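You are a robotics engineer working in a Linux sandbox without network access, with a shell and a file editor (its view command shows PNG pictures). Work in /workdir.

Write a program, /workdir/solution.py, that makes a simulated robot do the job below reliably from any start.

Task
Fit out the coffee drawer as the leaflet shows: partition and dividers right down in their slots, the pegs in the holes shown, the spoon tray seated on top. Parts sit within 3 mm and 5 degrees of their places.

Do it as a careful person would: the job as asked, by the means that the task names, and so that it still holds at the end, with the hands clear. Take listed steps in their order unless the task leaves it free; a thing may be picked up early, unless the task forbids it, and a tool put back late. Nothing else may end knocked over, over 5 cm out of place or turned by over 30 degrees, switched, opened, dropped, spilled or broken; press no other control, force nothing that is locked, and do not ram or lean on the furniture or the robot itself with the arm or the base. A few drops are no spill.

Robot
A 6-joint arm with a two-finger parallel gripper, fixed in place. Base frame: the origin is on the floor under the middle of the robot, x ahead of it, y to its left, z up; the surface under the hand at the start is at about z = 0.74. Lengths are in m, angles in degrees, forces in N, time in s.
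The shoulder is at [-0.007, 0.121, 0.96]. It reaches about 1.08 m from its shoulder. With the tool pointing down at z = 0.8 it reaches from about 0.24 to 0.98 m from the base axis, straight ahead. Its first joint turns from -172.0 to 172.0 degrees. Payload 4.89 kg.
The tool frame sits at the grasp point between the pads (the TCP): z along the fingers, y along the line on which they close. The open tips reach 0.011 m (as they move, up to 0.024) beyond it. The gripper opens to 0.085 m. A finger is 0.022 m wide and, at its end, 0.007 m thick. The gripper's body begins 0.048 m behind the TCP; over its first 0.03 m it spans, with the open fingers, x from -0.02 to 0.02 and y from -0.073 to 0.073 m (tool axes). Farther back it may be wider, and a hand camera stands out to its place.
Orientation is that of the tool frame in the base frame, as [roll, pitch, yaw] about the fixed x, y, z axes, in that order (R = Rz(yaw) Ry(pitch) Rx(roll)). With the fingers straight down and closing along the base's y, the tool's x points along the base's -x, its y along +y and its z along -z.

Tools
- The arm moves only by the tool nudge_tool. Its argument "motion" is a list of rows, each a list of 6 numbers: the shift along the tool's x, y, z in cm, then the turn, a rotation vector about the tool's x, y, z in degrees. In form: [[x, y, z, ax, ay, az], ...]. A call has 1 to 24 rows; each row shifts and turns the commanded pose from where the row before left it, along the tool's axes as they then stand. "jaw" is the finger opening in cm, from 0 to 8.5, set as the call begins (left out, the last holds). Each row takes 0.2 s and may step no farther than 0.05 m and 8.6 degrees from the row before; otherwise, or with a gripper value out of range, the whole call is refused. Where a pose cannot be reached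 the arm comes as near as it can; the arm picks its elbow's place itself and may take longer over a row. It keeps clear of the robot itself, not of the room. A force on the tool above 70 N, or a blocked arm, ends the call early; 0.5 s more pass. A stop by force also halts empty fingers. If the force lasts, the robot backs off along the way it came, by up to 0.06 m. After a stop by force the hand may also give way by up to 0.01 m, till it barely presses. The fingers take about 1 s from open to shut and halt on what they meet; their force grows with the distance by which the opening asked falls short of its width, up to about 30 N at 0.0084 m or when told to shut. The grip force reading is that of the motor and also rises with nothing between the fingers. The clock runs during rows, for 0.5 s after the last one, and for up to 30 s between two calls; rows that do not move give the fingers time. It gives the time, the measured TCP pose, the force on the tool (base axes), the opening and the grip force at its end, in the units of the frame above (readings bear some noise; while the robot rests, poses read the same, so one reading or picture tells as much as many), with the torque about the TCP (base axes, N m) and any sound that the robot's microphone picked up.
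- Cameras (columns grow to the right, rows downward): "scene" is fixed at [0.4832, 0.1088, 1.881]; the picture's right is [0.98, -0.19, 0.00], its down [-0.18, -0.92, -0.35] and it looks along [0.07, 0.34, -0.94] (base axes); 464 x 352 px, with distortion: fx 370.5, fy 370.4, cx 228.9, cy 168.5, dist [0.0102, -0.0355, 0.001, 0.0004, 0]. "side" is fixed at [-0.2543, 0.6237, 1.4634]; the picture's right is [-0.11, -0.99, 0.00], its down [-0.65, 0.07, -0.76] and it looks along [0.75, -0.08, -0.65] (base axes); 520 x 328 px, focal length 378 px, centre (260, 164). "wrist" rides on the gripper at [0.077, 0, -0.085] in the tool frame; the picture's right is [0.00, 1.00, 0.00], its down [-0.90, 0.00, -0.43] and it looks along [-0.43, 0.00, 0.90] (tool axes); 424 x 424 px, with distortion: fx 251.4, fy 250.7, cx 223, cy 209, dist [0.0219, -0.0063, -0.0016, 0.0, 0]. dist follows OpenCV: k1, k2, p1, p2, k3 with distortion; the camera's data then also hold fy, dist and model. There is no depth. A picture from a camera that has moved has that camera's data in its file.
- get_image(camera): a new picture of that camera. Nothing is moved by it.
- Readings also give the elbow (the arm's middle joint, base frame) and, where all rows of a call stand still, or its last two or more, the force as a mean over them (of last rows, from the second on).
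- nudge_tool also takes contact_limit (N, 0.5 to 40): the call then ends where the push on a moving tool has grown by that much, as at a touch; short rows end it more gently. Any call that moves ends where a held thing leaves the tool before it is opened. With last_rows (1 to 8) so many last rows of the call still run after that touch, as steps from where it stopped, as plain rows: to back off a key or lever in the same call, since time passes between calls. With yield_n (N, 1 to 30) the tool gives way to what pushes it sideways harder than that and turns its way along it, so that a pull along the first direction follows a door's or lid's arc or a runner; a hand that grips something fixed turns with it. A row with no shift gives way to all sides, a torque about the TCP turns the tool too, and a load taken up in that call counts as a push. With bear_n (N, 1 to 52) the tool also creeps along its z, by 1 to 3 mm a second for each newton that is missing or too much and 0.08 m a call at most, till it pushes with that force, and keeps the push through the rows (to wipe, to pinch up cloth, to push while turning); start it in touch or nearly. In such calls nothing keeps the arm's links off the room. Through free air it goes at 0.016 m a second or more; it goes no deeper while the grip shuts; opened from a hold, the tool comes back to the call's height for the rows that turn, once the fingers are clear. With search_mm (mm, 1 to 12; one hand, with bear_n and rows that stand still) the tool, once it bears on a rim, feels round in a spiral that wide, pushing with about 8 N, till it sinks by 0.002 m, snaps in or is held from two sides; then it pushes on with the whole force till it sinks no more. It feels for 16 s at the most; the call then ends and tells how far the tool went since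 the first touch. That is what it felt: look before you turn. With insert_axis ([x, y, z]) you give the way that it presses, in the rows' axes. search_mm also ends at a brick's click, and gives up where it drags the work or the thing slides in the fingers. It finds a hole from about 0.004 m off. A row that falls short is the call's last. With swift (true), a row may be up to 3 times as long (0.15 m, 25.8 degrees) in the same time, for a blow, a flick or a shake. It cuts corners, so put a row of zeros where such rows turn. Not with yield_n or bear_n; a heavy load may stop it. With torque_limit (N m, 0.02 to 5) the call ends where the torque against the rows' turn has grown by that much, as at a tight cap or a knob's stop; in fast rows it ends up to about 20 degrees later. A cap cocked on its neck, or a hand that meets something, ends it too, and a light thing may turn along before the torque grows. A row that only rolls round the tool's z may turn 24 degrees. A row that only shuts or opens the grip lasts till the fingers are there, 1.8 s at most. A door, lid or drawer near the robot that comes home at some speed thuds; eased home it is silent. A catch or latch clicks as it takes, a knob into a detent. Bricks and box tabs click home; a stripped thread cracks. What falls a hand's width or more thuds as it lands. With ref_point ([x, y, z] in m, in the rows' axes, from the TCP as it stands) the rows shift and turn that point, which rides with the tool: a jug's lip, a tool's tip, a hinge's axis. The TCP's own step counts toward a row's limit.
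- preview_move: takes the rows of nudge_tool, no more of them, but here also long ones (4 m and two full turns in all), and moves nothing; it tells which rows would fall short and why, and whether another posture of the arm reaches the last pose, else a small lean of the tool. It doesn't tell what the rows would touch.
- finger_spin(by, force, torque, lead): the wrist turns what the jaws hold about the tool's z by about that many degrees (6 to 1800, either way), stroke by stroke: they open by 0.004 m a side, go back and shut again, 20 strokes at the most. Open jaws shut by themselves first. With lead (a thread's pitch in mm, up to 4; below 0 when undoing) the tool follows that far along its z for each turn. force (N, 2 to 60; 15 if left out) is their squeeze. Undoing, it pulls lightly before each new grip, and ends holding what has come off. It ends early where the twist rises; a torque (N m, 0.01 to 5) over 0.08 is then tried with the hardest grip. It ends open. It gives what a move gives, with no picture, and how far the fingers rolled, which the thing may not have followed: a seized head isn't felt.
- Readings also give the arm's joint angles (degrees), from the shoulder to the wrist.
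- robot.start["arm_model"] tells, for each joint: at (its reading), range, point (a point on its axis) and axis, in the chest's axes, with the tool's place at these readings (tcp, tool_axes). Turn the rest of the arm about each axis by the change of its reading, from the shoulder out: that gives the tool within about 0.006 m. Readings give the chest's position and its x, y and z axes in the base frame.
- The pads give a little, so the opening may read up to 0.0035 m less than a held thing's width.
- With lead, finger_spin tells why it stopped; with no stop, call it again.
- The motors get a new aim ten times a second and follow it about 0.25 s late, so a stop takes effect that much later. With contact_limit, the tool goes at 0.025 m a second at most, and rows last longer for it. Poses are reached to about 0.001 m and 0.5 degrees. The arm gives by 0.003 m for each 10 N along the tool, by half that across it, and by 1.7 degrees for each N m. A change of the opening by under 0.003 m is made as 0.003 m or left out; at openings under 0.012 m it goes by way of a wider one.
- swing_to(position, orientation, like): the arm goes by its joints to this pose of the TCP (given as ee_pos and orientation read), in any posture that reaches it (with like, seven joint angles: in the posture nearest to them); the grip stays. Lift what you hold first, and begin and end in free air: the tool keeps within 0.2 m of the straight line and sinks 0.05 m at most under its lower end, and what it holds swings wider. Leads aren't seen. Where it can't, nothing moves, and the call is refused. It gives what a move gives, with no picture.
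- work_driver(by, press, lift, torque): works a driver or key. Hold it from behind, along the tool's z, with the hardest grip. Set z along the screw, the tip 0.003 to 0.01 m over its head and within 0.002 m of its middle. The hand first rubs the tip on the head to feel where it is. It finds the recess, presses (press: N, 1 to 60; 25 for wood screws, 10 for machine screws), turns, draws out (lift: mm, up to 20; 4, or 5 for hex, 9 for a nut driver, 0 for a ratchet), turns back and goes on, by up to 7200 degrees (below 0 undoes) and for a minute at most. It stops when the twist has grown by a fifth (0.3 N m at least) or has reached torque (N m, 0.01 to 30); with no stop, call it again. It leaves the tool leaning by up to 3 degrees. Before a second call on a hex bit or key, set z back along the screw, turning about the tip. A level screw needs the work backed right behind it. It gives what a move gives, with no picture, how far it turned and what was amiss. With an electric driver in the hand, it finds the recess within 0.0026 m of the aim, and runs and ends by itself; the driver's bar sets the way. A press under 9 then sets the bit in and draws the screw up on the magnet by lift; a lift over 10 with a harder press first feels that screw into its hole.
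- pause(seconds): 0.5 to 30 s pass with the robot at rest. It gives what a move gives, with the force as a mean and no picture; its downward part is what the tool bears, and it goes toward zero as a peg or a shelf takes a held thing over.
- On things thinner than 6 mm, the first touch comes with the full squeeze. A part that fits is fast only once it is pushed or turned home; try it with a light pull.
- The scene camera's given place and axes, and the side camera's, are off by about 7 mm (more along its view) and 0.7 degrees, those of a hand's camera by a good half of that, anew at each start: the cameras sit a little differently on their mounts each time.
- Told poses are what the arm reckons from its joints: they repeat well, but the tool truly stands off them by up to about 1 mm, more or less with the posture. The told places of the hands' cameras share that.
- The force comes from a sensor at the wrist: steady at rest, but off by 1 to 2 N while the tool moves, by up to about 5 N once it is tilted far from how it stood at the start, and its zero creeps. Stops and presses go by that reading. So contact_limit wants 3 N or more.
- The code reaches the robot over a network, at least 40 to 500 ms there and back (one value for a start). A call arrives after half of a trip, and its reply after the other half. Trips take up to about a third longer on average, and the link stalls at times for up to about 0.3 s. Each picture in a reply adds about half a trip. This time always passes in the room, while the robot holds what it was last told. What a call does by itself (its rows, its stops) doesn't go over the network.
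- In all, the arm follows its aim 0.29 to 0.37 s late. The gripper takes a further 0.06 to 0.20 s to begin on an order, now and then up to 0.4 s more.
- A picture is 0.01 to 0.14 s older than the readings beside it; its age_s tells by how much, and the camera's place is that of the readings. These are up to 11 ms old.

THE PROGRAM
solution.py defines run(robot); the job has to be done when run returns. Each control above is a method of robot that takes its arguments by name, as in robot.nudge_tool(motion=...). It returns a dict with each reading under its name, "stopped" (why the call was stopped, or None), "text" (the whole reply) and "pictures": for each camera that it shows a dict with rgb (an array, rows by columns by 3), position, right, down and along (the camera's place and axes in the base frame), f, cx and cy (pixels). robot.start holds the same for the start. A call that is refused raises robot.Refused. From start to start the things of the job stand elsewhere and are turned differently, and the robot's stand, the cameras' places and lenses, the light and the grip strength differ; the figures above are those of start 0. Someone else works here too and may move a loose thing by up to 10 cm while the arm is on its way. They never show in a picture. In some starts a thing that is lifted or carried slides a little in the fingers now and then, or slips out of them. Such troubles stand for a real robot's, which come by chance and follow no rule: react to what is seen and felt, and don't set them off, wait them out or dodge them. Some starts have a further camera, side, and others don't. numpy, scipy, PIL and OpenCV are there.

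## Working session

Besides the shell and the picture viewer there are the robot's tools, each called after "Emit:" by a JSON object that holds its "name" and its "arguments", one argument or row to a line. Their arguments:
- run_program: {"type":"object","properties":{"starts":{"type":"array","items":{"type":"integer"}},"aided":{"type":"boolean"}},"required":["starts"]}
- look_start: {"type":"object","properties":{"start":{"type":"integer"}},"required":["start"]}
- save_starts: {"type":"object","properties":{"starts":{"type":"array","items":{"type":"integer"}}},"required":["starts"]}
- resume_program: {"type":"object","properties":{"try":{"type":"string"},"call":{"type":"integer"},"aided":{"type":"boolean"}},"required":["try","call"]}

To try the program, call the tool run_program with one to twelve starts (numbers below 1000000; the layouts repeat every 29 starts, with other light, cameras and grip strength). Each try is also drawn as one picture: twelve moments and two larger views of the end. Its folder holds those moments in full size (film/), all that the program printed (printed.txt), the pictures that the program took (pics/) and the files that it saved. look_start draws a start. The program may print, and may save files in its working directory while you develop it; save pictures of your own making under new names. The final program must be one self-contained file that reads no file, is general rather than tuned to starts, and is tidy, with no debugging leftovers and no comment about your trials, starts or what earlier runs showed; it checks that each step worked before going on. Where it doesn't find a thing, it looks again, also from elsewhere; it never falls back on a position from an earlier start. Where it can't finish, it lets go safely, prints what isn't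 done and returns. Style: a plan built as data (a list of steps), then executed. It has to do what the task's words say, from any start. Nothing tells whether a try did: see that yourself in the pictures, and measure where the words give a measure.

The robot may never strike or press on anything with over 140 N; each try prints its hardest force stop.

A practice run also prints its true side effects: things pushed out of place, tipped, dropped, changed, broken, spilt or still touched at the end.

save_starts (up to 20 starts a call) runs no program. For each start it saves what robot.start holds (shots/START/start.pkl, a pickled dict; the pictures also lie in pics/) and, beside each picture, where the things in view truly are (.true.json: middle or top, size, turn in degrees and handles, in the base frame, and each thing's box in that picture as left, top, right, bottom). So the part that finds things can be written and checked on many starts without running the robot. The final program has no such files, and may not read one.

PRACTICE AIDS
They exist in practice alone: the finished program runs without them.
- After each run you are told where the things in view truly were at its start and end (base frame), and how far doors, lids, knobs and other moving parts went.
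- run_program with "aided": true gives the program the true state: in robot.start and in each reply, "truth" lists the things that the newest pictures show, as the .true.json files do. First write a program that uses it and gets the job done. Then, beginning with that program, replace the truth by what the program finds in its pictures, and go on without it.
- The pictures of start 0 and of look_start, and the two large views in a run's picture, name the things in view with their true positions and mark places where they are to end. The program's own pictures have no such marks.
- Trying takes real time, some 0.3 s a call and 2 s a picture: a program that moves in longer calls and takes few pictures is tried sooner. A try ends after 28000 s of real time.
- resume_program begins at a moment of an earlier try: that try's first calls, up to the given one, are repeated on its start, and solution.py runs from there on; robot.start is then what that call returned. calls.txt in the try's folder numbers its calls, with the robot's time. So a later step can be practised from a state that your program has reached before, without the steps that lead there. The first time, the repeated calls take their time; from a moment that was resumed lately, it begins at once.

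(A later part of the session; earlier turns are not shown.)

```bash
cd /workdir && cat src/30_view.py src/40_find.py
```

```text
# ------------------------------------------------------------------------------------ pictures

def soft(value, threshold, width):
    return np.clip((value - threshold) / width, -1, 1)


def table_tint(rgb):
    """The colour cast of a picture, read off its grey parts."""
    pixels = np.log(cv2.blur(rgb, (5, 5))[::4, ::4].reshape(-1, 3) + 4.0)
    tints, tint = pixels - pixels[:, 1:2], np.zeros(3)
    for width in (0.2, 0.1):
        grey = (abs(tints - tint).max(1) < width) & (pixels[:, 1] > 4.0) & (pixels[:, 1] < 5.3)
        if grey.sum() > 100:
            tint = np.median(tints[grey], 0)
    return np.exp(tint)


class View:
    """One picture with its camera.  'told' is the camera's pose as given, 'pose' as corrected."""

    def __init__(self, picture, tint=None, correction=np.eye(4)):
        rgb = np.asarray(picture["rgb"], np.float32)
        self.tint = table_tint(rgb) if tint is None else tint
        self.rgb = (rgb / self.tint).astype(np.float32)
        self.focal = np.array([picture["f"], picture.get("fy", picture["f"])], float)
        self.centre = np.array([picture["cx"], picture["cy"]], float) - 0.5
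        self.dist = np.array(picture.get("dist", np.zeros(5)), float)
        self.told = shift(*picture["position"])
        axes = np.array([picture["right"], picture["down"], picture["along"]], float).T
        self.told[:3, :3] = Rotation.from_matrix(axes).as_matrix()
        self.pose = self.told @ correction
        self.free = np.ones(rgb.shape[:2], np.float32)
        self.tool = None

    @property
    def eye(self):
        return self.pose[:3, 3]

    def project(self, points, pose=None):
        local = moved(inv(self.pose if pose is None else pose), points)
        depth = np.maximum(local[..., 2], 1e-3)
        x, y = np.clip(local[..., 0] / depth, -30, 30), np.clip(local[..., 1] / depth, -30, 30)
        k1, k2, p1, p2, k3 = self.dist
        r2 = np.minimum(x * x + y * y, 1.6)
        gain = 1 + r2 * (k1 + r2 * (k2 + r2 * k3))
        bent = np.stack([x * gain + 2 * p1 * x * y + p2 * (r2 + 2 * x * x),
                         y * gain + 2 * p2 * x * y + p1 * (r2 + 2 * y * y)], -1)
        return bent * self.focal + self.centre

    def on_plane(self, pixels, z):
        ideal = cv2.undistortPoints(((pixels - self.centre) / self.focal)[:, None], np.eye(3), self.dist)
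        rays = np.c_[ideal[:, 0], np.ones(len(pixels))] @ self.pose[:3, :3].T
        return self.eye + rays * ((z - self.eye[2]) / np.minimum(rays[:, 2:], -1e-3))

    def cover(self, points, grow=0):
        """Mask of the pixels that the convex body with these corners covers."""
        mask = np.zeros(self.free.shape, np.uint8)
        hull = cv2.convexHull(np.round(self.project(points) * 16).astype(np.int32))
        cv2.fillConvexPoly(mask, hull, 1, shift=4)
        return cv2.dilate(mask, np.ones((2 * grow + 1, 2 * grow + 1), np.uint8)) > 0

    def read(self, image, pixels, order=1):
        return map_coordinates(image, [pixels[..., 1], pixels[..., 0]], order=order, cval=0.0)

    def sees(self, points, boxes=()):
        seen = self.read(self.free, self.project(points)) > 0.99
        for box in boxes:
            seen &= ~box.hides(self.eye, points)
        return seen

    @cached_property
    def levels(self):
        """Channels that are linear in the light, for placing edges."""
        r, g, b = np.moveaxis(self.rgb, 2, 0)
        return {"red": r - 1.55 * g + 0.55 * b, "light": (r + g) / 2, "dark": -(r + g) / 2,
                "pale": (r + g) / 2 - 0.3 * b, "brown": r - 0.7 * b}

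    @cached_property
    def marks(self):
        """Maps that read 1 where a thing of some colour shows and -1 where it does not."""
        r, g, b = np.moveaxis(np.log(cv2.GaussianBlur(self.rgb, (0, 0), 0.7) + 4), 2, 0)
        red = soft((r - g) - 0.55 * (g - b), 0.22, 0.08)
        warm = soft(0.6 * (r - g) + (g - b), 0.19, 0.08)
        light = (r + g) / 2
        grey_level = np.median(light[(warm < 0) & (self.free > 0)]) if (warm < 0).any() else light.mean()
        return {"red": red, "warm": warm, "wood": np.minimum(warm, -red),
                "white": np.minimum(soft(b, grey_level + 0.15, 0.1), soft(r - b, 0.3, -0.05)),
                "ridge": soft(light - cv2.GaussianBlur(light, (0, 0), 5), 0.0, 0.3)}


Patch = namedtuple("Patch", "mark points weight")
Outline = namedtuple("Outline", "level corners")


def score_map(views, patches, frame, xs, ys, yaws, cell, boxes=(), marks=None):
    """How well a pattern fits at each yaw, y and x of a level frame, from -1 to 1."""
    pad = int(max(norm(patch.points[:, :2], axis=1).max() for patch in patches) / cell) + 2
    width, height = int((xs[1] - xs[0]) / cell) + 1, int((ys[1] - ys[0]) / cell) + 1
    x, y = np.meshgrid(xs[0] + np.arange(-pad, width + pad) * cell,
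                       ys[0] + np.arange(-pad, height + pad) * cell)
    scores, maps = np.zeros((len(yaws), height, width), np.float32), {}
    for patch in patches:
        for z in np.unique(patch.points[:, 2]):
            if (patch.mark, z) not in maps:
                ground = moved(frame, np.stack([x, y, np.full_like(x, z)], -1))
                seen = np.array([view.sees(ground, boxes) for view in views])
                values = np.array([view.read((marks[view] if marks else view.marks)[patch.mark],
                                             view.project(ground)) for view in views])
                maps[patch.mark, z] = ((values * seen).sum(0) / np.maximum(seen.sum(0), 1)).astype(np.float32)
            layer = maps[patch.mark, z] * np.float32(patch.weight / len(patch.points))
            for score, yaw in zip(scores, yaws):
                spots = moved(turn(z=yaw), patch.points[patch.points[:, 2] == z])[:, :2]
                for i, j in np.round(spots / cell).astype(int) + pad:
                    score += layer[j:j + height, i:i + width]
    return scores / sum(abs(patch.weight) for patch in patches)


def search(views, patches, frame, xs, ys, yaws, cell=0.003, **options):
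    """The level pose within the given ranges of a frame at which a pattern fits best, and its score."""
    scores = score_map(views, patches, frame, xs, ys, yaws, cell, **options)
    k, j, i = np.unravel_index(scores.argmax(), scores.shape)
    return frame @ level_pose(xs[0] + i * cell, ys[0] + j * cell, 0, yaws[k]), float(scores[k, j, i])


Edges = namedtuple("Edges", "points pixels normals tried")


def find_edges(view, pose, outlines, reach, boxes=(), avoid=None):
    """Follows the outlines of convex bodies and finds where, across them, their level falls."""
    found, tried = [], 0
    across = np.arange(-reach - 1, reach + 1.01, 0.5)
    for outline in outlines:
        pixels = view.project(moved(pose, outline.corners))
        hull = cv2.convexHull(pixels.astype(np.float32), returnPoints=False).ravel()
        lengths = norm(pixels[np.roll(hull, -1)] - pixels[hull], axis=1)
        ends = np.cumsum(lengths)
        along = np.arange(0.7, ends[-1], max(1.5, ends[-1] / 600))
        side = np.searchsorted(ends, along)
        share = (1 - (ends[side] - along) / lengths[side])[:, None]
        first, second = outline.corners[hull[side]], outline.corners[np.roll(hull, -1)[side]]
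        points = first + share * (second - first)
        start = view.project(moved(pose, points))
        tangents = view.project(moved(pose, points + 0.01 * (second - first))) - start
        normals = tangents[:, ::-1] * (1, -1) / (norm(tangents, axis=1, keepdims=True) + 1e-12)
        lines = start[:, None] + across[None, :, None] * normals[:, None]
        usable = view.sees(moved(pose, points), boxes) & (view.read(view.free, lines).min(1) > 0.99)
        if avoid is not None:
            usable &= view.read(avoid.astype(np.float32), start + 1.5 * normals) < 0.1
        points, start, normals, lines = points[usable], start[usable], normals[usable], lines[usable]
        tried += len(points)
        if not len(points):
            continue
        sideways = normals[:, None, ::-1] * (1, -1)
        profile = sum(view.read(view.levels[outline.level], lines + k * sideways) for k in (-0.7, 0, 0.7)) / 3
        fall = profile[:, :-2] - profile[:, 2:]
        offsets = across[1:-1]
        peak = 1 + (fall * np.exp(-0.5 * (offsets / (reach + 0.5)) ** 2))[:, 1:-1].argmax(1)
        before, top, after = (fall[np.arange(len(peak)), peak + k] for k in (-1, 0, 1))
        lift = np.clip(0.5 * (after - before) / np.maximum(2 * top - before - after, 1e-3), -1, 1)
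        clear = (top > 4) & (top > 0.9 * np.maximum(before, after))
        edge = start + (offsets[peak] + 0.5 * lift)[:, None] * normals
        found.append((points[clear], edge[clear], normals[clear]))
    if not found:
        return Edges(np.zeros((0, 3)), np.zeros((0, 2)), np.zeros((0, 2)), 0)
    return Edges(*map(np.concatenate, zip(*found)), tried)


def edge_errors(view, pose, edges, camera=None):
    return ((view.project(moved(pose, edges.points), camera) - edges.pixels) * edges.normals).sum(1)


def nudged(pose, change):
    return pose @ shift(*change[:3]) @ turn(*change[3:6])


Fit = namedtuple("Fit", "pose support count")


def fit_pose(views, pose, outlines, freedom, reaches=(6, 3, 2, 2), boxes=(), avoid=None, carried=False):
    """Lays outlines onto the pictures' edges.

    freedom tells how far the pose may be off along and about its own axes.  With carried, the pose
    is one in the tool's frame.  support is the share of the outline that was found in its place.
    """
    freedom = np.array(freedom, float)
    loose = freedom > 0
    frames = [view.tool if carried else np.eye(4) for view in views]

    def posed(values):
        change = np.zeros(6)
        change[loose] = values * freedom[loose]
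        return nudged(pose, change)

    def errors(values):
        trial = posed(values)
        return np.concatenate([edge_errors(view, frame @ trial, found)
                               for view, frame, found in zip(views, frames, edges)])

    values = np.zeros(loose.sum())
    for reach in reaches:
        edges = [find_edges(view, frame @ posed(values), outlines, reach, boxes, avoid and avoid[view])
                 for view, frame in zip(views, frames)]
        if sum(len(found.points) for found in edges) < 10:
            return Fit(pose, 0.0, 0)
        scale = reach / 4

        def cost(trial):
            error = errors(trial)
            return np.r_[np.sign(error) * scale * np.sqrt(np.log1p((error / scale) ** 2)), trial]

        values = least_squares(cost, values, diff_step=1e-4, max_nfev=15, x_scale=1.0).x
    count = int((abs(errors(values)) < 1.0).sum())
    return Fit(posed(values), count / max(sum(found.tried for found in edges), 1), count)


# ------------------------------------------------------------------------------ finding things

HOLE_OUTLINES = [Outline("dark", ring(HOLE_RADIUS, 0, 12) + hole) for hole in HOLES]


def dark_spots(view):
    """Where small round dark spots on wood show, taken to lie at the height of the hole board."""
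    middle = view.on_plane(view.centre[None], BOARD_Z)[0]
    radius = HOLE_RADIUS * view.focal[0] / norm(middle - view.eye)
    light = cv2.GaussianBlur(np.log(view.levels["light"] + 4), (0, 0), radius / 2)
    reach = int(round(2.7 * radius))
    circle = cv2.circle(np.zeros((2 * reach + 1,) * 2, np.uint8), (reach, reach), reach, 1)
    peaks = (light == cv2.erode(light, np.ones_like(circle))) & (cv2.erode(light, circle) - light > 0.1)
    peaks &= (cv2.blur(view.marks["wood"], circle.shape) > 0.2) & (view.free > 0)
    pixels = np.argwhere(peaks)[:, ::-1].astype(float)
    return view.on_plane(pixels, BOARD_Z) if len(pixels) else np.zeros((0, 3))


def find_drawer(view, base):
    """The drawer's frame from its grid of holes, or None."""
    spots = dark_spots(view)[:, :2]
    steps = spots[None] - spots[:, None]
    best = (0, None)
    for i, j in np.argwhere(abs(norm(steps, axis=2) - HOLE_PITCH) < 0.005):
        pose = level_pose(*spots[i], 0, np.degrees(np.arctan2(steps[i, j, 1], steps[i, j, 0])))
        if (spots[i] - base[:2]) @ pose[:2, 1] < 0:
            continue
        for radius in (1.6, 3.0, 6.0):
            local = (spots - pose[:2, 3]) @ pose[:2, :2] / HOLE_PITCH
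            cells = np.round(local)
            on_grid = (norm(local - cells, axis=1) < 0.22) & (norm(cells, axis=1) < radius)
            if on_grid.sum() < 4:
                break
            pose = level_match(cells[on_grid] * HOLE_PITCH, spots[on_grid])
        else:
            for corner in product(range(-3, 1), range(-5, 1)):
                inside = on_grid & ((cells >= corner) & (cells < np.add(corner, (4, 6)))).all(1)
                count = len(set(map(tuple, cells[inside])))
                if count > best[0]:
                    model = (cells[inside] - corner - (1.5, 2.5)) * HOLE_PITCH
                    best = (count, level_match(model, spots[inside]))
    return best[1] if best[0] >= 22 else None


def level_match(model, seen):
    """The level pose that lays the plane points of model best onto those seen."""
    a, b = (points @ (1, 1j) for points in (model, seen))
    spin = np.angle(np.vdot(a - a.mean(), b - b.mean()))
    origin = b.mean() - a.mean() * np.exp(1j * spin)
    return level_pose(origin.real, origin.imag, 0, np.degrees(spin))


def calibrate(views, drawers):
    """How the hand camera truly sits, and the drawer's frame, from several views of the holes."""
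    edges = []
    for view, drawer in zip(views, drawers):
        walls = placed(WALL_BOXES, drawer)
        own = fit_pose([view], drawer, HOLE_OUTLINES, (0.005, 0.005, 0.01, 2, 2, 2), (3, 2), walls)
        edges.append(find_edges(view, own.pose, HOLE_OUTLINES, 2, walls))
    freedom = np.array([0.004] * 3 + [0.4] * 3 + [0.02, 0.02, 0.002, 1e-6, 1e-6, 3])

    def errors(values):
        change = values * freedom
        mount, drawer = nudged(np.eye(4), change[:6]), nudged(drawers[0], change[6:])
        return np.concatenate([edge_errors(view, drawer, found, view.told @ mount)
                               for view, found in zip(views, edges)])

    values = least_squares(lambda trial: np.r_[errors(trial), trial], np.zeros(12), loss="soft_l1",
                           f_scale=0.4, diff_step=1e-4).x
    change = values * freedom
    return nudged(np.eye(4), change[:6]), nudged(drawers[0], change[6:]), np.median(abs(errors(values)))


def rack_place(slot):
    return shift(y=(slot - 2.5) * RACK_PITCH, z=RACK_Z + RACK_ORDER[slot].half[2])


def rack_patches(slots):
    """The rack as seen from above with plates in these slots."""
    along, across = np.linspace(-0.07, 0.07, 6), np.linspace(-0.095, 0.095, 8)
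    patches = [Patch("warm", lattice(along, across, 0.752), 1.0),
               Patch("warm", np.vstack([lattice((-0.13, 0.13), across, 0.752),
                                        lattice(along, (-0.135, 0.135), 0.752)]), -1.0)]
    for slot in slots:
        kind, (_, y, z) = RACK_ORDER[slot], rack_place(slot)[:3, 3]
        length, top = kind.half[0], round(z + kind.half[2], 4)
        line = np.linspace(-length + 0.003, length - 0.003, 14)
        patches += [Patch("red" if kind is PARTITION else "ridge", lattice(line, y, top), 1.0),
                    Patch("warm", lattice((-length + 0.004, length - 0.004), y, top), 0.2),
                    Patch("warm", lattice((-length - 0.006, length + 0.006), y, top), -0.2)]
    return patches


def top_outlines(kind):
    """The pieces of a plate's top edge."""
    length, thickness, height = kind.half
    cuts = [-length, *(notch + side for notch in kind.notches for side in (-0.0035, 0.0035)), length]
    return [Outline(kind.colour, lattice(piece, (-thickness, thickness), height))
            for piece in zip(cuts[::2], cuts[1::2])]


def leaflet_patches():
    width, height = SHEET_HALF
    rows, columns = np.linspace(-height + 0.02, 0.06, 5), np.linspace(-width + 0.02, width - 0.02, 9)

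    def border(inset):
        return moved(SHEET, np.vstack([lattice(columns, -height + inset, 0),
                                       lattice((-width + inset, width - inset), rows, 0)])).round(4)

    return [Patch("white", border(0.005), 1.0), Patch("white", border(0.014), 0.5),
            Patch("white", border(-0.006), -1.0), Patch("white", border(-0.02), -0.5)]


def slab_patches(mark, half, z):
    """A flat thing of one colour with other colours round it."""
    length, width = half[:2]
    along, across = np.linspace(-length + 0.004, length - 0.004, 12), np.linspace(-width + 0.004, width - 0.004, 3)
    around = np.vstack([lattice(along, (-width - 0.008, width + 0.008), z),
                        *[lattice((-length - 0.008, length + 0.008), across, z)] * 2])
    return [Patch(mark, lattice(along, across, z), 1.0), Patch(mark, around, -0.4)]


def silhouette(kind):
    """The outlines by which a part is placed in a picture."""
    if kind in RACK_ORDER:
        return top_outlines(kind)
    return [Outline(kind.colour, PEG_OUTLINE if kind is PEG else kind.box.corners)]


def find_block(views, frame, area, boxes):
    """The block that pegs may stand in, or None."""
    marks = {view: {"wood": np.maximum(view.marks["wood"], np.minimum(view.marks["red"], 0))} for view in views}
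    pose, score = search(views, slab_patches("wood", BLOCK.half, 0.76), frame, *area, np.arange(0, 180, 3),
                         boxes=boxes, marks=marks)
    pose[2, 3] = TABLE_Z + BLOCK.half[2]
    return Part(BLOCK, refine(views, Part(BLOCK, pose), [], boxes, reaches=(4, 2, 2)).pose) if score > 0.55 else None


def red_cover(view, parts, grow):
    masks = [view.cover(moved(part.pose, part.outline), grow) for part in parts if part.kind.colour == "red"]
    return np.any(masks + [view.free < 0], axis=0)


def red_marks(view, known):
    """The view's red, with what the known parts cover set to neither red nor not."""
    red = view.marks["red"].copy()
    red[red_cover(view, known, 2) & (red > 0)] = 0
    return {"red": red}


def refine(views, part, others, boxes, freedom=(0.005, 0.005, 0, 0, 0, 5), reaches=(8, 4, 2, 2)):
    """Fits a part to the pictures; freedom is meant along and about level axes."""
    if part.kind is PEG and part.pose[2, 2] > 0.99:
        freedom = (*freedom[:5], 0)
    level = shift(*part.pose[:3, 3])
    outlines = [Outline(each.level, moved(inv(level) @ part.pose, each.corners)) for each in silhouette(part.kind)]
    avoid = {view: red_cover(view, others, 1) for view in views} if part.kind.colour == "red" else None
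    fit = fit_pose(views, level, outlines, freedom, reaches, boxes, avoid)
    return fit._replace(pose=fit.pose @ inv(level) @ part.pose)


def find_tray(views, frame, area, known, boxes):
    marks = {view: red_marks(view, known) for view in views}
    pose, score = search(views, slab_patches("red", TRAY.half, 0.76), frame, *area, np.arange(0, 180, 3),
                         boxes=boxes, marks=marks)
    pose[2, 3] = TABLE_Z + TRAY_FEET + TRAY.half[2]
    fit = refine(views, Part(TRAY, pose), known, boxes)
    return Part(TRAY, fit.pose) if score > 0.6 and fit.support > 0.5 else None


LYING = turn(y=90)


def peg_patches(pose):
    """A peg's body, and the air beyond its ends."""
    body = np.vstack([ring(0.008, z, 4) for z in np.linspace(-0.025, 0.025, 5)])
    return [Patch("red", moved(pose, body).round(4), 1.0)]


def peg_score(views, marks, pose, boxes):
    """The share of a peg's silhouette that shows as red which nothing else explains, less what is not red."""
    points = moved(pose, np.vstack([ring(radius, z, 6) for z in np.linspace(-0.027, 0.027, 7) for radius in (0.005, 0.0095)]))
    seen = np.array([view.sees(points, boxes) for view in views])
    values = np.array([view.read(marks[view]["red"], view.project(points)) for view in views])
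    values = np.where(values < 0, 3 * values, values)
    return (values * seen).sum() / max(seen.sum(), 1.5 * len(points))


def pin_side(views, pose, boxes):
    """Turns a lying peg's pose so that its pin is where the pictures show something pale."""
    def paleness(trial):
        points = moved(trial, ring(0.002, -PEG_BODY / 2 - 0.006, 4))
        values = [view.read(view.levels["pale"], view.project(points))[view.sees(points, boxes)] for view in views]
        return np.mean(np.concatenate(values + [[0]]))

    return max((pose, pose @ turn(x=180)), key=paleness)


def find_pegs(views, frame, area, known, boxes, count):
    """Up to count pegs, standing or lying, besides the known parts."""
    blocks = [part.kind.box.at(part.pose) for part in known if part.kind is BLOCK]
    stances = ((shift(z=TABLE_Z + PIN_LENGTH + PEG_BODY / 2), [0]),
               (shift(z=TABLE_Z + PEG_RADIUS) @ LYING, np.arange(0, 180, 10)))
    pegs = []
    while len(pegs) < count:
        marks = {view: red_marks(view, known + pegs) for view in views}
        trials = []
        for stance, yaws in stances:
            spot, _ = search(views, peg_patches(stance), frame, *area, yaws, boxes=boxes, marks=marks)
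            pose = level_pose(*spot[:2, 3], 0, yaw_of(spot)) @ stance
            if len(yaws) == 1 and any(block.distance(pose[:3, 3] * (1, 1, 0) + TABLE_Z * UP) < 0.001 for block in blocks):
                pose[2, 3] = TABLE_Z + BLOCK.size[2] + PEG_BODY / 2
            fit = refine(views, Part(PEG, pose), known + pegs, boxes)
            trials.append((peg_score(views, marks, fit.pose, boxes), fit))
        score, fit = max(trials, key=lambda trial: trial[0])
        if score < 0.35:
            break
        pegs.append(Part(PEG, fit.pose if fit.pose[2, 2] > 0.5 else pin_side(views, fit.pose, boxes)))
    return pegs
```

```bash
cd /workdir && cat src/50_cell.py src/55_grasp.py src/60_survey.py; cat build.py devhead.py dev.py off.py lg.py
```

```text
# ------------------------------------------------------------------------- moving and looking

CAMERA = np.array([0.077, 0.0, -0.085])
WORK_LAYER = Box.spanning((-2, 2), (-2, 2), (TABLE_Z, 0.812))


class Cell:
    """The arm, its hand camera and what is known to stand round it."""

    def __init__(self, robot):
        self.robot, self.arm, self.kinematics = robot, Arm(robot), Kinematics(robot.start)
        first = View(robot.start["pictures"]["wrist"])
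        self.tool_from_camera = inv(first.told) @ self.arm.pose
        self.correction, self.tint = np.eye(4), None
        self.fixtures = {"unseen": [Box.spanning((-2, 2), (-2, 2), (TABLE_Z, 0.85))]}
        self.parts, self.held = [], None

    def boxes(self, *ignored):
        fixed = [box for name, boxes in self.fixtures.items() if name not in ignored for box in boxes]
        return fixed + [box for part in self.parts if part not in ignored for box in part.boxes]

    def spheres(self, gap=None, held=None):
        spheres, held = hand_spheres(round(self.arm.gap if gap is None else gap, 3)), held or self.held
        if held:
            own = part_spheres(held.kind)
            spheres = np.vstack([spheres, np.c_[moved(held.pose, own[:, :3]), own[:, 3]]])
        return spheres

    def clearance(self, poses, gap=None, ignored=(), held=None):
        return self.kinematics.clearance(poses, self.spheres(gap, held), self.boxes(*ignored))

    def bearing(self, position):
        return self.kinematics.bearing(position)

    def hub(self, bearing):
        """A pose in free air between the robot and the work."""
        x, y = moved(turn(z=bearing), (0.48, 0, 0))[:2] + self.kinematics.base[:2]
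        return hand_pose((x, y, 1.03), bearing)

    def route(self, goal, margin):
        """Waypoints of the shortest free way to goal, or None.  Long stretches are flown above the work."""
        nodes = [self.arm.aim, goal]
        for end in nodes[:2]:
            inward = shift(*moved(turn(z=self.bearing(end[:3, 3])), (-0.04, 0, 0)))
            nodes += [shift(z=rise) @ end for rise in (0.04, 0.08, 0.13, 0.2)]
            nodes += [inward @ shift(z=rise) @ end for rise in (0.05, 0.11)]
            nodes += [shift(z=0.04) @ end @ shift(z=-0.08), self.hub(self.bearing(end[:3, 3]))]
        room, spheres, boxes = self.clearance(nodes), self.spheres(), self.boxes()
        lengths = np.array([[np.dot(apart(a, b), (1, 0.002)) + 0.05 for b in nodes] for a in nodes])
        lengths[:, room < -0.5] = np.inf

        def free(a, b):
            poses = between(nodes[a], nodes[b], 0.008, 2.5)
            needed = [max(room[end], -0.01) - 0.001 + 0.05 * norm(poses[:, :3, 3] - nodes[end][:3, 3], axis=1)
                      for end in (0, 1)]
            long = norm(nodes[a][:2, 3] - nodes[b][:2, 3]) > 0.09 or apart(nodes[a], nodes[b])[1] > 30
            gaps = self.kinematics.clearance(poses, spheres, boxes + [WORK_LAYER] * int(long))
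            return (gaps >= np.minimum(np.minimum(*needed), margin)).all()

        queue, reached = [(0.0, [0])], set()
        while queue:
            length, path = heapq.heappop(queue)
            if path[-1] in reached or (len(path) > 1 and not free(*path[-2:])):
                continue
            if path[-1] == 1:
                return [nodes[k] for k in path[1:]]
            reached.add(path[-1])
            for k in np.flatnonzero(np.isfinite(lengths[path[-1]])):
                heapq.heappush(queue, (length + lengths[path[-1], k], path + [int(k)]))
        return None

    def glide(self, *goals, **options):
        if not self.arm.glide(*goals, **options):
            raise Trouble(self.arm.reading["stopped"])

    def go(self, goal, **options):
        waypoints = self.route(goal, 0.025) or self.route(goal, 0.003)
        if waypoints is None:
            raise Trouble("no free way")
        self.glide(*waypoints, **options)

    def look(self):
        view = View(self.robot.get_image(camera="wrist")["pictures"]["wrist"], self.tint, self.correction)
        view.tool = view.told @ self.tool_from_camera
        for box in hand_boxes(self.arm.gap):
            view.free[view.cover(box.at(view.tool).corners, 2)] = 0
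        return view

    @staticmethod
    def viewpoint(target, heading, tilt, distance):
        """The tool pose that shows target from this distance, in the open part of the picture."""
        pose = hand_pose((0, 0, 0), heading, tilt)
        return shift(*target - moved(pose, CAMERA + distance * np.array([-0.23, 0, 0.973]))) @ pose

    def look_from(self, poses):
        """Takes a picture from the first of these poses that can be reached; None if there is none."""
        poses = np.array(poses)
        for pose in poses[self.clearance(poses) > 0.015]:
            if self.route(pose, 0.003):
                self.go(pose)
                return self.look()
        return None

    def look_at(self, target, heading, tilt, distance):
        """Looks at a point from as near the wished viewpoint as there is room for."""
        changes = lattice(np.arange(-90, 91, 15), (-10, 0, 10, 20, 30, 40), (0, 0.03, 0.06, 0.1))
        changes = changes[np.argsort(norm(changes / (30, 10, 0.04), axis=1), kind="stable")]
        return self.look_from([self.viewpoint(target, *change + (heading, tilt, distance)) for change in changes])


# ------------------------------------------------------------------------------ choosing grips

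LIFT, LEAST_GAP = 0.03, 0.002

Grip = namedtuple("Grip", "tool width opening cost")
Transfer = namedtuple("Transfer", "part grip turn place score")


def grip_at(tip, tilt, width, play, cost):
    """A grip in a part's frame, with the middle of the finger tips at this point."""
    return Grip(hand_pose(tip, 0, tilt) @ shift(z=-tip_reach(width)), width, width + play, cost)


def peg_grips():
    """Grips across a peg, from its head or its side, and at a pinch from its pin's side or end to end."""
    width, top = 2 * PEG_RADIUS, PEG_BODY / 2
    for tilt, depth, play in product((0, 20, 25, *range(30, 141, 10)), (0.029, 0.020, 0.042), (0.022, 0.009)):
        lean, upright = np.sin(np.radians(tilt)), abs(np.cos(np.radians(tilt)))
        cost = tilt / 10 + abs(depth - 0.029) * 100 + 2 * (play < 0.02)
        for sign in (1, -1)[:1 + (tilt > 0)]:
            yield grip_at((sign * 0.013 * lean, 0, top - depth), sign * tilt, width, play, cost)
            if tilt >= 40:
                yield grip_at((sign * (0.009 - 0.011 * upright), 0, top - depth), sign * tilt, width, play, cost + 0.5)
    for aside, past in product((0, -0.004, 0.004, -0.008, 0.008), (0.009, 0.006)):
        grip = grip_at((aside, 0, -past), 0, PEG_BODY + PIN_LENGTH, 0.012, 14 + 100 * (abs(aside) - past))
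        yield grip._replace(tool=shift(z=-PIN_LENGTH / 2) @ turn(x=90) @ grip.tool)


@cache
def grips_for(kind):
    """The ways to hold a part, least awkward first."""
    (length, _, top), width = kind.half, kind.size[1]
    if kind is PEG:
        grips = peg_grips()
    elif kind in (TRAY, BLOCK):
        grips = [grip_at((along, 0, top - 0.016 + 0.011 * abs(np.sin(np.radians(tilt)))), tilt, width, 0.016,
                         abs(tilt) / 10 + abs(along + 0.016) * 50)
                 for tilt, along in product((0, 15, -15, 25, -25, 35, -35), (-0.016, -0.045, -0.075, 0.04, 0.075))]
    else:
        grips = [grip_at((0.088 - length, 0, top - depth), 0, width, 0.014, -100 * depth) for depth in (0.026, 0.020)]
    return sorted(grips, key=lambda grip: grip.cost)


def approach(tool):
    """Where the hand waits before it closes in on a part."""
    return shift(z=0.012) @ tool @ shift(z=-0.035)


def plan_transfer(cell, part, places):
    """The best way to take a part and set it down at one of these poses, or None."""
    turns, best = part.kind.turns, None

    def merits(tools, grip):
        gaps = np.full(len(tools), 0.01)
        for gap, poses in ((grip.opening, tools), (grip.width, tools), (grip.opening, approach(tools)),
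                           (grip.width, shift(z=LIFT) @ tools)):
            good = gaps > LEAST_GAP
            if good.any():
                gaps[good] = np.minimum(gaps[good], cell.clearance(poses[good], gap, [part]))
        askew = [abs(tool[2, 1]) * 6 + abs(wrapped(yaw_of(tool) + 180 - cell.bearing(tool[:3, 3]))) / 300
                 for tool in tools]
        return np.where(gaps > LEAST_GAP, 400 * gaps - askew, -np.inf)

    for grip in grips_for(part.kind):
        if best and grip.cost > best.grip.cost + min(8 - best.score - best.grip.cost, 3):
            break
        picks = merits(part.pose @ turns @ grip.tool, grip)
        puts = merits(places @ grip.tool, grip) if np.isfinite(picks.max()) else picks
        score = picks.max() + puts.max() - grip.cost
        if np.isfinite(score) and (best is None or score > best.score):
            best = Transfer(part, grip, turns[picks.argmax()], places[puts.argmax()], score)
    return best


# ------------------------------------------------------------------------ keeping track of things

# Viewpoints in the drawer's frame: x, y, heading, tilt, distance.
HOLE_VIEWS = ((0, 0, 180, 0, 0.21), (0, 0, 135, 25, 0.22), (0, 0, 90, 0, 0.30), (0, 0, 90, 22, 0.23),
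              (0, 0, 45, 25, 0.22), (0, 0, 0, 0, 0.21), (0, 0, 0, -15, 0.28))
RACK_VIEWS = ((-0.47, -0.03, 90, 0, 0.40), (-0.47, 0.0, 150, 10, 0.38))
LOOSE_VIEWS = ((0.25, -0.12, 90, 0, 0.37), (0.27, -0.08, 20, 15, 0.36), (0.27, 0.10, 20, 15, 0.36),
               (0.29, 0.10, 90, 5, 0.37), (0.22, 0.18, 100, 25, 0.35))
RACK_AREA, LOOSE_AREA = ((-0.62, -0.36), (-0.25, 0.22)), ((0.11, 0.50), (-0.34, 0.36))


class Bench:
    """Finds the drawer, the things round it and the parts, and finds parts again that have moved."""

    def __init__(self, cell):
        self.cell, self.drawer, self.rack, self.fitted = cell, None, None, {}

    def loose(self, *kinds):
        return [part for part in self.cell.parts if part.kind in kinds and part not in self.fitted.values()]

    def others(self, part):
        return [other for other in self.cell.parts if other is not part]

    def screens(self, *ignored):
        """What may stand between the camera and a part."""
        parts = [part for part in self.cell.parts if part.kind.colour != "red" and part not in ignored]
        return placed(WALL_BOXES, self.drawer) + [box for part in parts for box in part.boxes]

    def sweep(self, spots, z=TABLE_Z):
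        views = [self.cell.look_at(moved(self.drawer, (x, y, z)), yaw_of(self.drawer) + heading, tilt, distance)
                 for x, y, heading, tilt, distance in spots]
        return [view for view in views if view]

    def survey(self):
        self.locate_drawer()
        self.locate_leaflet()
        self.measure_drawer()
        self.locate_rack()
        self.locate_loose(self.sweep(LOOSE_VIEWS), self.drawer, LOOSE_AREA)
        del self.cell.fixtures["unseen"]

    def locate_drawer(self):
        """A first idea of the drawer's frame, from the fixed camera or else from the hand's."""
        cell, base = self.cell, self.cell.kinematics.base
        scene = View(cell.robot.start["pictures"]["scene"])
        self.drawer = find_drawer(scene, base)
        aim = cell.bearing(scene.on_plane(scene.centre[None], TABLE_Z)[0])
        for offset in (-45, 45):
            if self.drawer is None:
                cell.go(cell.hub(aim + offset))
                self.drawer = find_drawer(View(cell.robot.get_image(camera="scene")["pictures"]["scene"]), base)
        for offset in (20, 0, -20, -40, 40):
            if self.drawer is None:
                cell.go(cell.hub(aim + offset) @ turn(y=-20))
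                self.drawer = find_drawer(cell.look(), base)
        if self.drawer is None:
            raise Trouble("the drawer is not to be seen")

    def locate_leaflet(self):
        """Until the leaflet is found, all the room behind the drawer counts as taken."""
        self.cell.fixtures["leaflet"] = [Box.spanning((-0.40, 0.17), (0.12, 0.5), (TABLE_Z, 1.1)).at(self.drawer)]
        for heading in (90, 70, 110):
            views = self.sweep([(-0.1, 0.25, heading, 48, 0.45)], SHEET[2, 3])
            leaflet, score = search(views, leaflet_patches(), self.drawer, (-0.25, 0.05), (0.16, 0.38),
                                    np.arange(-20, 25, 2), 0.004)
            note("leaflet", pp(inv(self.drawer) @ leaflet), score)
            if score > 0.4:
                self.cell.fixtures["leaflet"] = placed(LEAFLET_BOXES, leaflet)
                return

    def measure_drawer(self):
        """Finds the drawer's frame exactly, and with it how the hand camera sits."""
        sights = [(view, find_drawer(view, self.cell.kinematics.base)) for view in self.sweep(HOLE_VIEWS, BOARD_Z)]
        sights = [(view, frame) for view, frame in sights if frame is not None]
        if len(sights) < 4:
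            raise Trouble("the drawer's holes are not to be seen")
        middle = np.median([frame[:3, 3] for _, frame in sights], axis=0)
        sights = [(view, frame) for view, frame in sights if norm(frame[:3, 3] - middle) < HOLE_PITCH * 0.6]
        self.cell.correction, drawer, error = calibrate(*zip(*sights))
        self.drawer = level_pose(*drawer[:2, 3], 0, yaw_of(drawer))
        note("cal", len(sights), pp(self.cell.correction), pp(drawer), error)
        self.cell.fixtures["drawer"] = placed(DRAWER_BOXES, self.drawer)

    def locate_rack(self):
        views = self.sweep(RACK_VIEWS)
        self.cell.tint = views[0].tint
        self.rack, score = search(views, rack_patches(range(6)), self.drawer, *RACK_AREA, np.arange(0, 360, 2))
        note("rack", pp(inv(self.drawer) @ self.rack), score)
        if score < 0.6:
            raise Trouble("the rack is not to be seen")
        self.cell.fixtures["rack"] = [RACK_BOX.at(self.rack)]
        for slot, kind in enumerate(RACK_ORDER):
            plate = Part(kind, self.rack @ rack_place(slot))
            plate.pose = refine(views, plate, [], [], (0.003, 0.003, 0, 0, 0, 1.5), (3, 2, 2)).pose
            self.cell.parts.append(plate)

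    def missing(self, kind):
        return sum(step.kind is kind for step in PLAN) - sum(part.kind is kind for part in self.cell.parts)

    def locate_loose(self, views, frame, area):
        """Checks the loose parts that these views show, and adds those that are missing."""
        parts = self.cell.parts
        for part in self.loose(BLOCK, TRAY, PEG):
            fit = refine(views, part, self.others(part), self.screens(part))
            if fit.count > 60 and fit.support > 0.5:
                part.pose = fit.pose
            elif sum(view.sees(part.pose[None, :3, 3], self.screens(part))[0] for view in views) > 1:
                parts.remove(part)
        if not self.loose(BLOCK):
            parts += filter(None, [find_block(views, frame, area, self.screens())])
        if self.missing(TRAY):
            parts += filter(None, [find_tray(views, frame, area, parts, self.screens())])
        parts += find_pegs(views, frame, area, parts, self.screens(), self.missing(PEG))
        for part in self.loose(BLOCK, TRAY, PEG):
            note("loose", part.kind.name, pp(inv(self.drawer) @ part.pose))

    def look_round(self, point):
        bearing = self.cell.bearing(point)
        views = [self.cell.look_at(np.r_[point[:2], BOARD_Z], bearing + heading, tilt, 0.33)
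                 for heading, tilt in ((-70, 12), (0, 0), (70, 12))]
        return [view for view in views if view]

    def find_again(self, kind, near):
        """Looks for the missing parts of a kind: near a point first, then all over the table."""
        spots = [near] + [moved(self.drawer, (x, y, 0)) for x, y in
                          ((0.3, -0.15), (0.3, 0.15), (0, 0), (0, -0.27), (-0.25, 0), (-0.3, -0.27), (-0.5, 0))]
        for spot in spots:
            if not self.missing(kind):
                return
            views = self.look_round(spot)
            frame, area = shift(*spot[:2]), ((-0.17, 0.17), (-0.17, 0.17))
            if kind in RACK_ORDER:
                raise Trouble("plate lost")
            self.locate_loose(views, frame, area)
        if self.missing(kind):
            raise GiveUp(f"a {kind.name} is not to be found")
import glob,sys
src=''.join(open(f).read() for f in sorted(glob.glob('/workdir/src/[0-9]*.py')))
open('/workdir/core.py','w').write(src)
if len(sys.argv)>1 and sys.argv[1]!='final': src+=''.join(open('/workdir/'+f).read() for f in sys.argv[1:])
if len(sys.argv)>1: open('/workdir/solution.py','w').write(src)


# ---------------- development only
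import pickle as _pickle, time as _time, builtins as _b, traceback as _tb
_log = open('log.txt', 'a')
def log(*a):
    _log.write(' '.join(str(np.round(x, 4).tolist()) if isinstance(x, (np.ndarray, float, np.floating)) else str(x) for x in a) + '\n'); _log.flush()
def pp(T):
    return f"{(T[:3,3]*1000).round(1).tolist()} {turn_of(T).round(2).tolist()}"
class Rec:
    def __init__(s, r):
        s._r = r; s.start = r.start; s.Refused = r.Refused; s.n = 0; s.truth = r.start.get('truth'); s.gap = r.start['finger_gap']
        _pickle.dump(dict(r.start), open('start.pkl', 'wb'))
    def __getattr__(s, name):
        f = getattr(s._r, name)
        def call(**kw):
            r = f(**kw); s.n += 1
            if name == 'get_image':
                s.truth = r.get('truth')
                p = dict(list(r['pictures'].values())[0]); p['rgb'] = cv2.imencode('.png', p['rgb'])[1]; p['truth'] = s.truth; p['gap'] = s.gap
                _pickle.dump(p, open(f'v{s.n:03d}.pkl', 'wb'))
                log(f'#{s.n} image', kw['camera'])
            else:
                s.gap = r.get('finger_gap', s.gap)
                k = {a: b for a, b in kw.items() if a != 'motion'}
                log(f"#{s.n} {name[:5]} rows={len(kw.get('motion', []))} {k or ''} t={r.get('clock')} p={r.get('ee_pos')} o={r.get('orientation')} F={r.get('wrist_force')} M={r.get('moment')} gap={r.get('finger_gap')} g={r.get('grip_force')} J={r.get('joint angles')}",
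                    ('STOP ' + str(r['stopped'])) if r.get('stopped') else '', {a: b for a, b in r.items() if a not in ('clock','ee_pos','orientation','wrist_force','moment','finger_gap','grip_force','joint angles','stopped','text','pictures','truth','elbow','chest position','chest axes')} or '')
            return r
        return call

note = log
_run = run
def run(robot):
    try:
        _run(Rec(robot))
    except Exception:
        log(_tb.format_exc()); print(_tb.format_exc())
from core import *
import pickle,glob,time,os
from mont import mont
def pp(T): return f"{(T[:3,3]*1000).round(1).tolist()} {turn_of(T).round(2).tolist()}"
def start_of(run): return pickle.load(open(f'{run}/start.pkl','rb'))
def load(run,n,tint=None,corr=np.eye(4)):
    p=pickle.load(open(f'{run}/v{n:03d}.pkl','rb')); p['rgb']=cv2.imdecode(p['rgb'],1)
    v=View(p,tint,corr); v.truth=p['truth']; v.n=n; v.raw=p['rgb']; v.gap=p['gap']
    if p['rgb'].shape[0]==424:
        s=start_of(run); f=View(s['pictures']['wrist']); a=Arm(type('R',(),{'start':s}))
        v.tool=v.told@inv(f.told)@a.pose
        for box in hand_boxes(p['gap']): v.free[v.cover(box.at(v.tool).corners,2)]=0
    return v
def nums(run): return [int(f[-7:-4]) for f in sorted(glob.glob(f'{run}/v???.pkl'))]
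def wrist_nums(run): return [int(l.split()[0][1:]) for l in open(f'{run}/log.txt') if l.strip().endswith('image wrist')]
def canvas(v,s=2): return cv2.resize(v.raw[...,::-1],None,fx=s,fy=s,interpolation=cv2.INTER_CUBIC)
def dots(im,px,col=(0,255,0),s=2,r=1):
    for p in np.reshape(px,(-1,2)): cv2.circle(im,tuple(np.round(((p+.5)*s-.5)*16).astype(int).tolist()),r*16,col,-1,cv2.LINE_AA,4)
def hull(im,v,pts,col=(0,255,0),s=2):
    h=cv2.convexHull(np.round(((v.project(pts)+.5)*s-.5)*16).astype(np.int32)); cv2.polylines(im,[h],True,col,1,cv2.LINE_AA,4)
import sys,re
for l in open(sys.argv[1]+'/log.txt'):
    l=l.rstrip()
    if l.startswith('#'):
        if len(sys.argv)>2 and sys.argv[2]=='-': 
            if 'STOP' in l: print(l.split()[0],l[l.index('STOP'):].split('{')[0])
            continue
        l=re.sub(r'\{"joints allow[^]]*\],? ?','{',l); l=re.sub(r' J=\[[^]]*\]','',l); l=l.replace(', ',',').replace('{}','')
    print(l)
```

```bash
cd /workdir && ls runs runs/012_start1 | head -80; ls runs/012_start1/film; du -sh runs; df -h . | tail -1
```

```text
runs:
003_start22
004_start0
005_start22
006_start22
007_start22
008_start1
008_start12
008_start2
009_start22
010_start22
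011_start22
012_start1

runs/012_start1:
calls.txt
film
film.png
log.txt
pics
printed.txt
solution.py
start.pkl
v002.pkl
v004.pkl
v006.pkl
v008.pkl
v010.pkl
v012.pkl
v014.pkl
v016.pkl
v018.pkl
v020.pkl
v023.pkl
v025.pkl
v027.pkl
v029.pkl
v031.pkl
v035.pkl
v040.pkl
v054.pkl
v056.pkl
v059.pkl
v064.pkl
v078.pkl
v080.pkl
v083.pkl
v088.pkl
v102.pkl
v104.pkl
v107.pkl
v112.pkl
v128.pkl
v130.pkl
v133.pkl
v138.pkl
v154.pkl
v156.pkl
v159.pkl
v164.pkl
v203.pkl
v205.pkl
v208.pkl
v213.pkl
v223.pkl
v225.pkl
v228.pkl
v233.pkl
v243.pkl
v245.pkl
v248.pkl
v253.pkl
v273.pkl
v275.pkl
v277.pkl
v280.pkl
v291.pkl
v297.pkl
v355.pkl
v357.pkl
00_0s.png
01_28s.png
02_80s.png
03_105s.png
04_138s.png
05_176s.png
06_249s.png
07_315s.png
08_391s.png
09_482s.png
10_663s.png
11_761s.png
212M	runs
/dev/vda        252G  1.7G   80G   3% /
```

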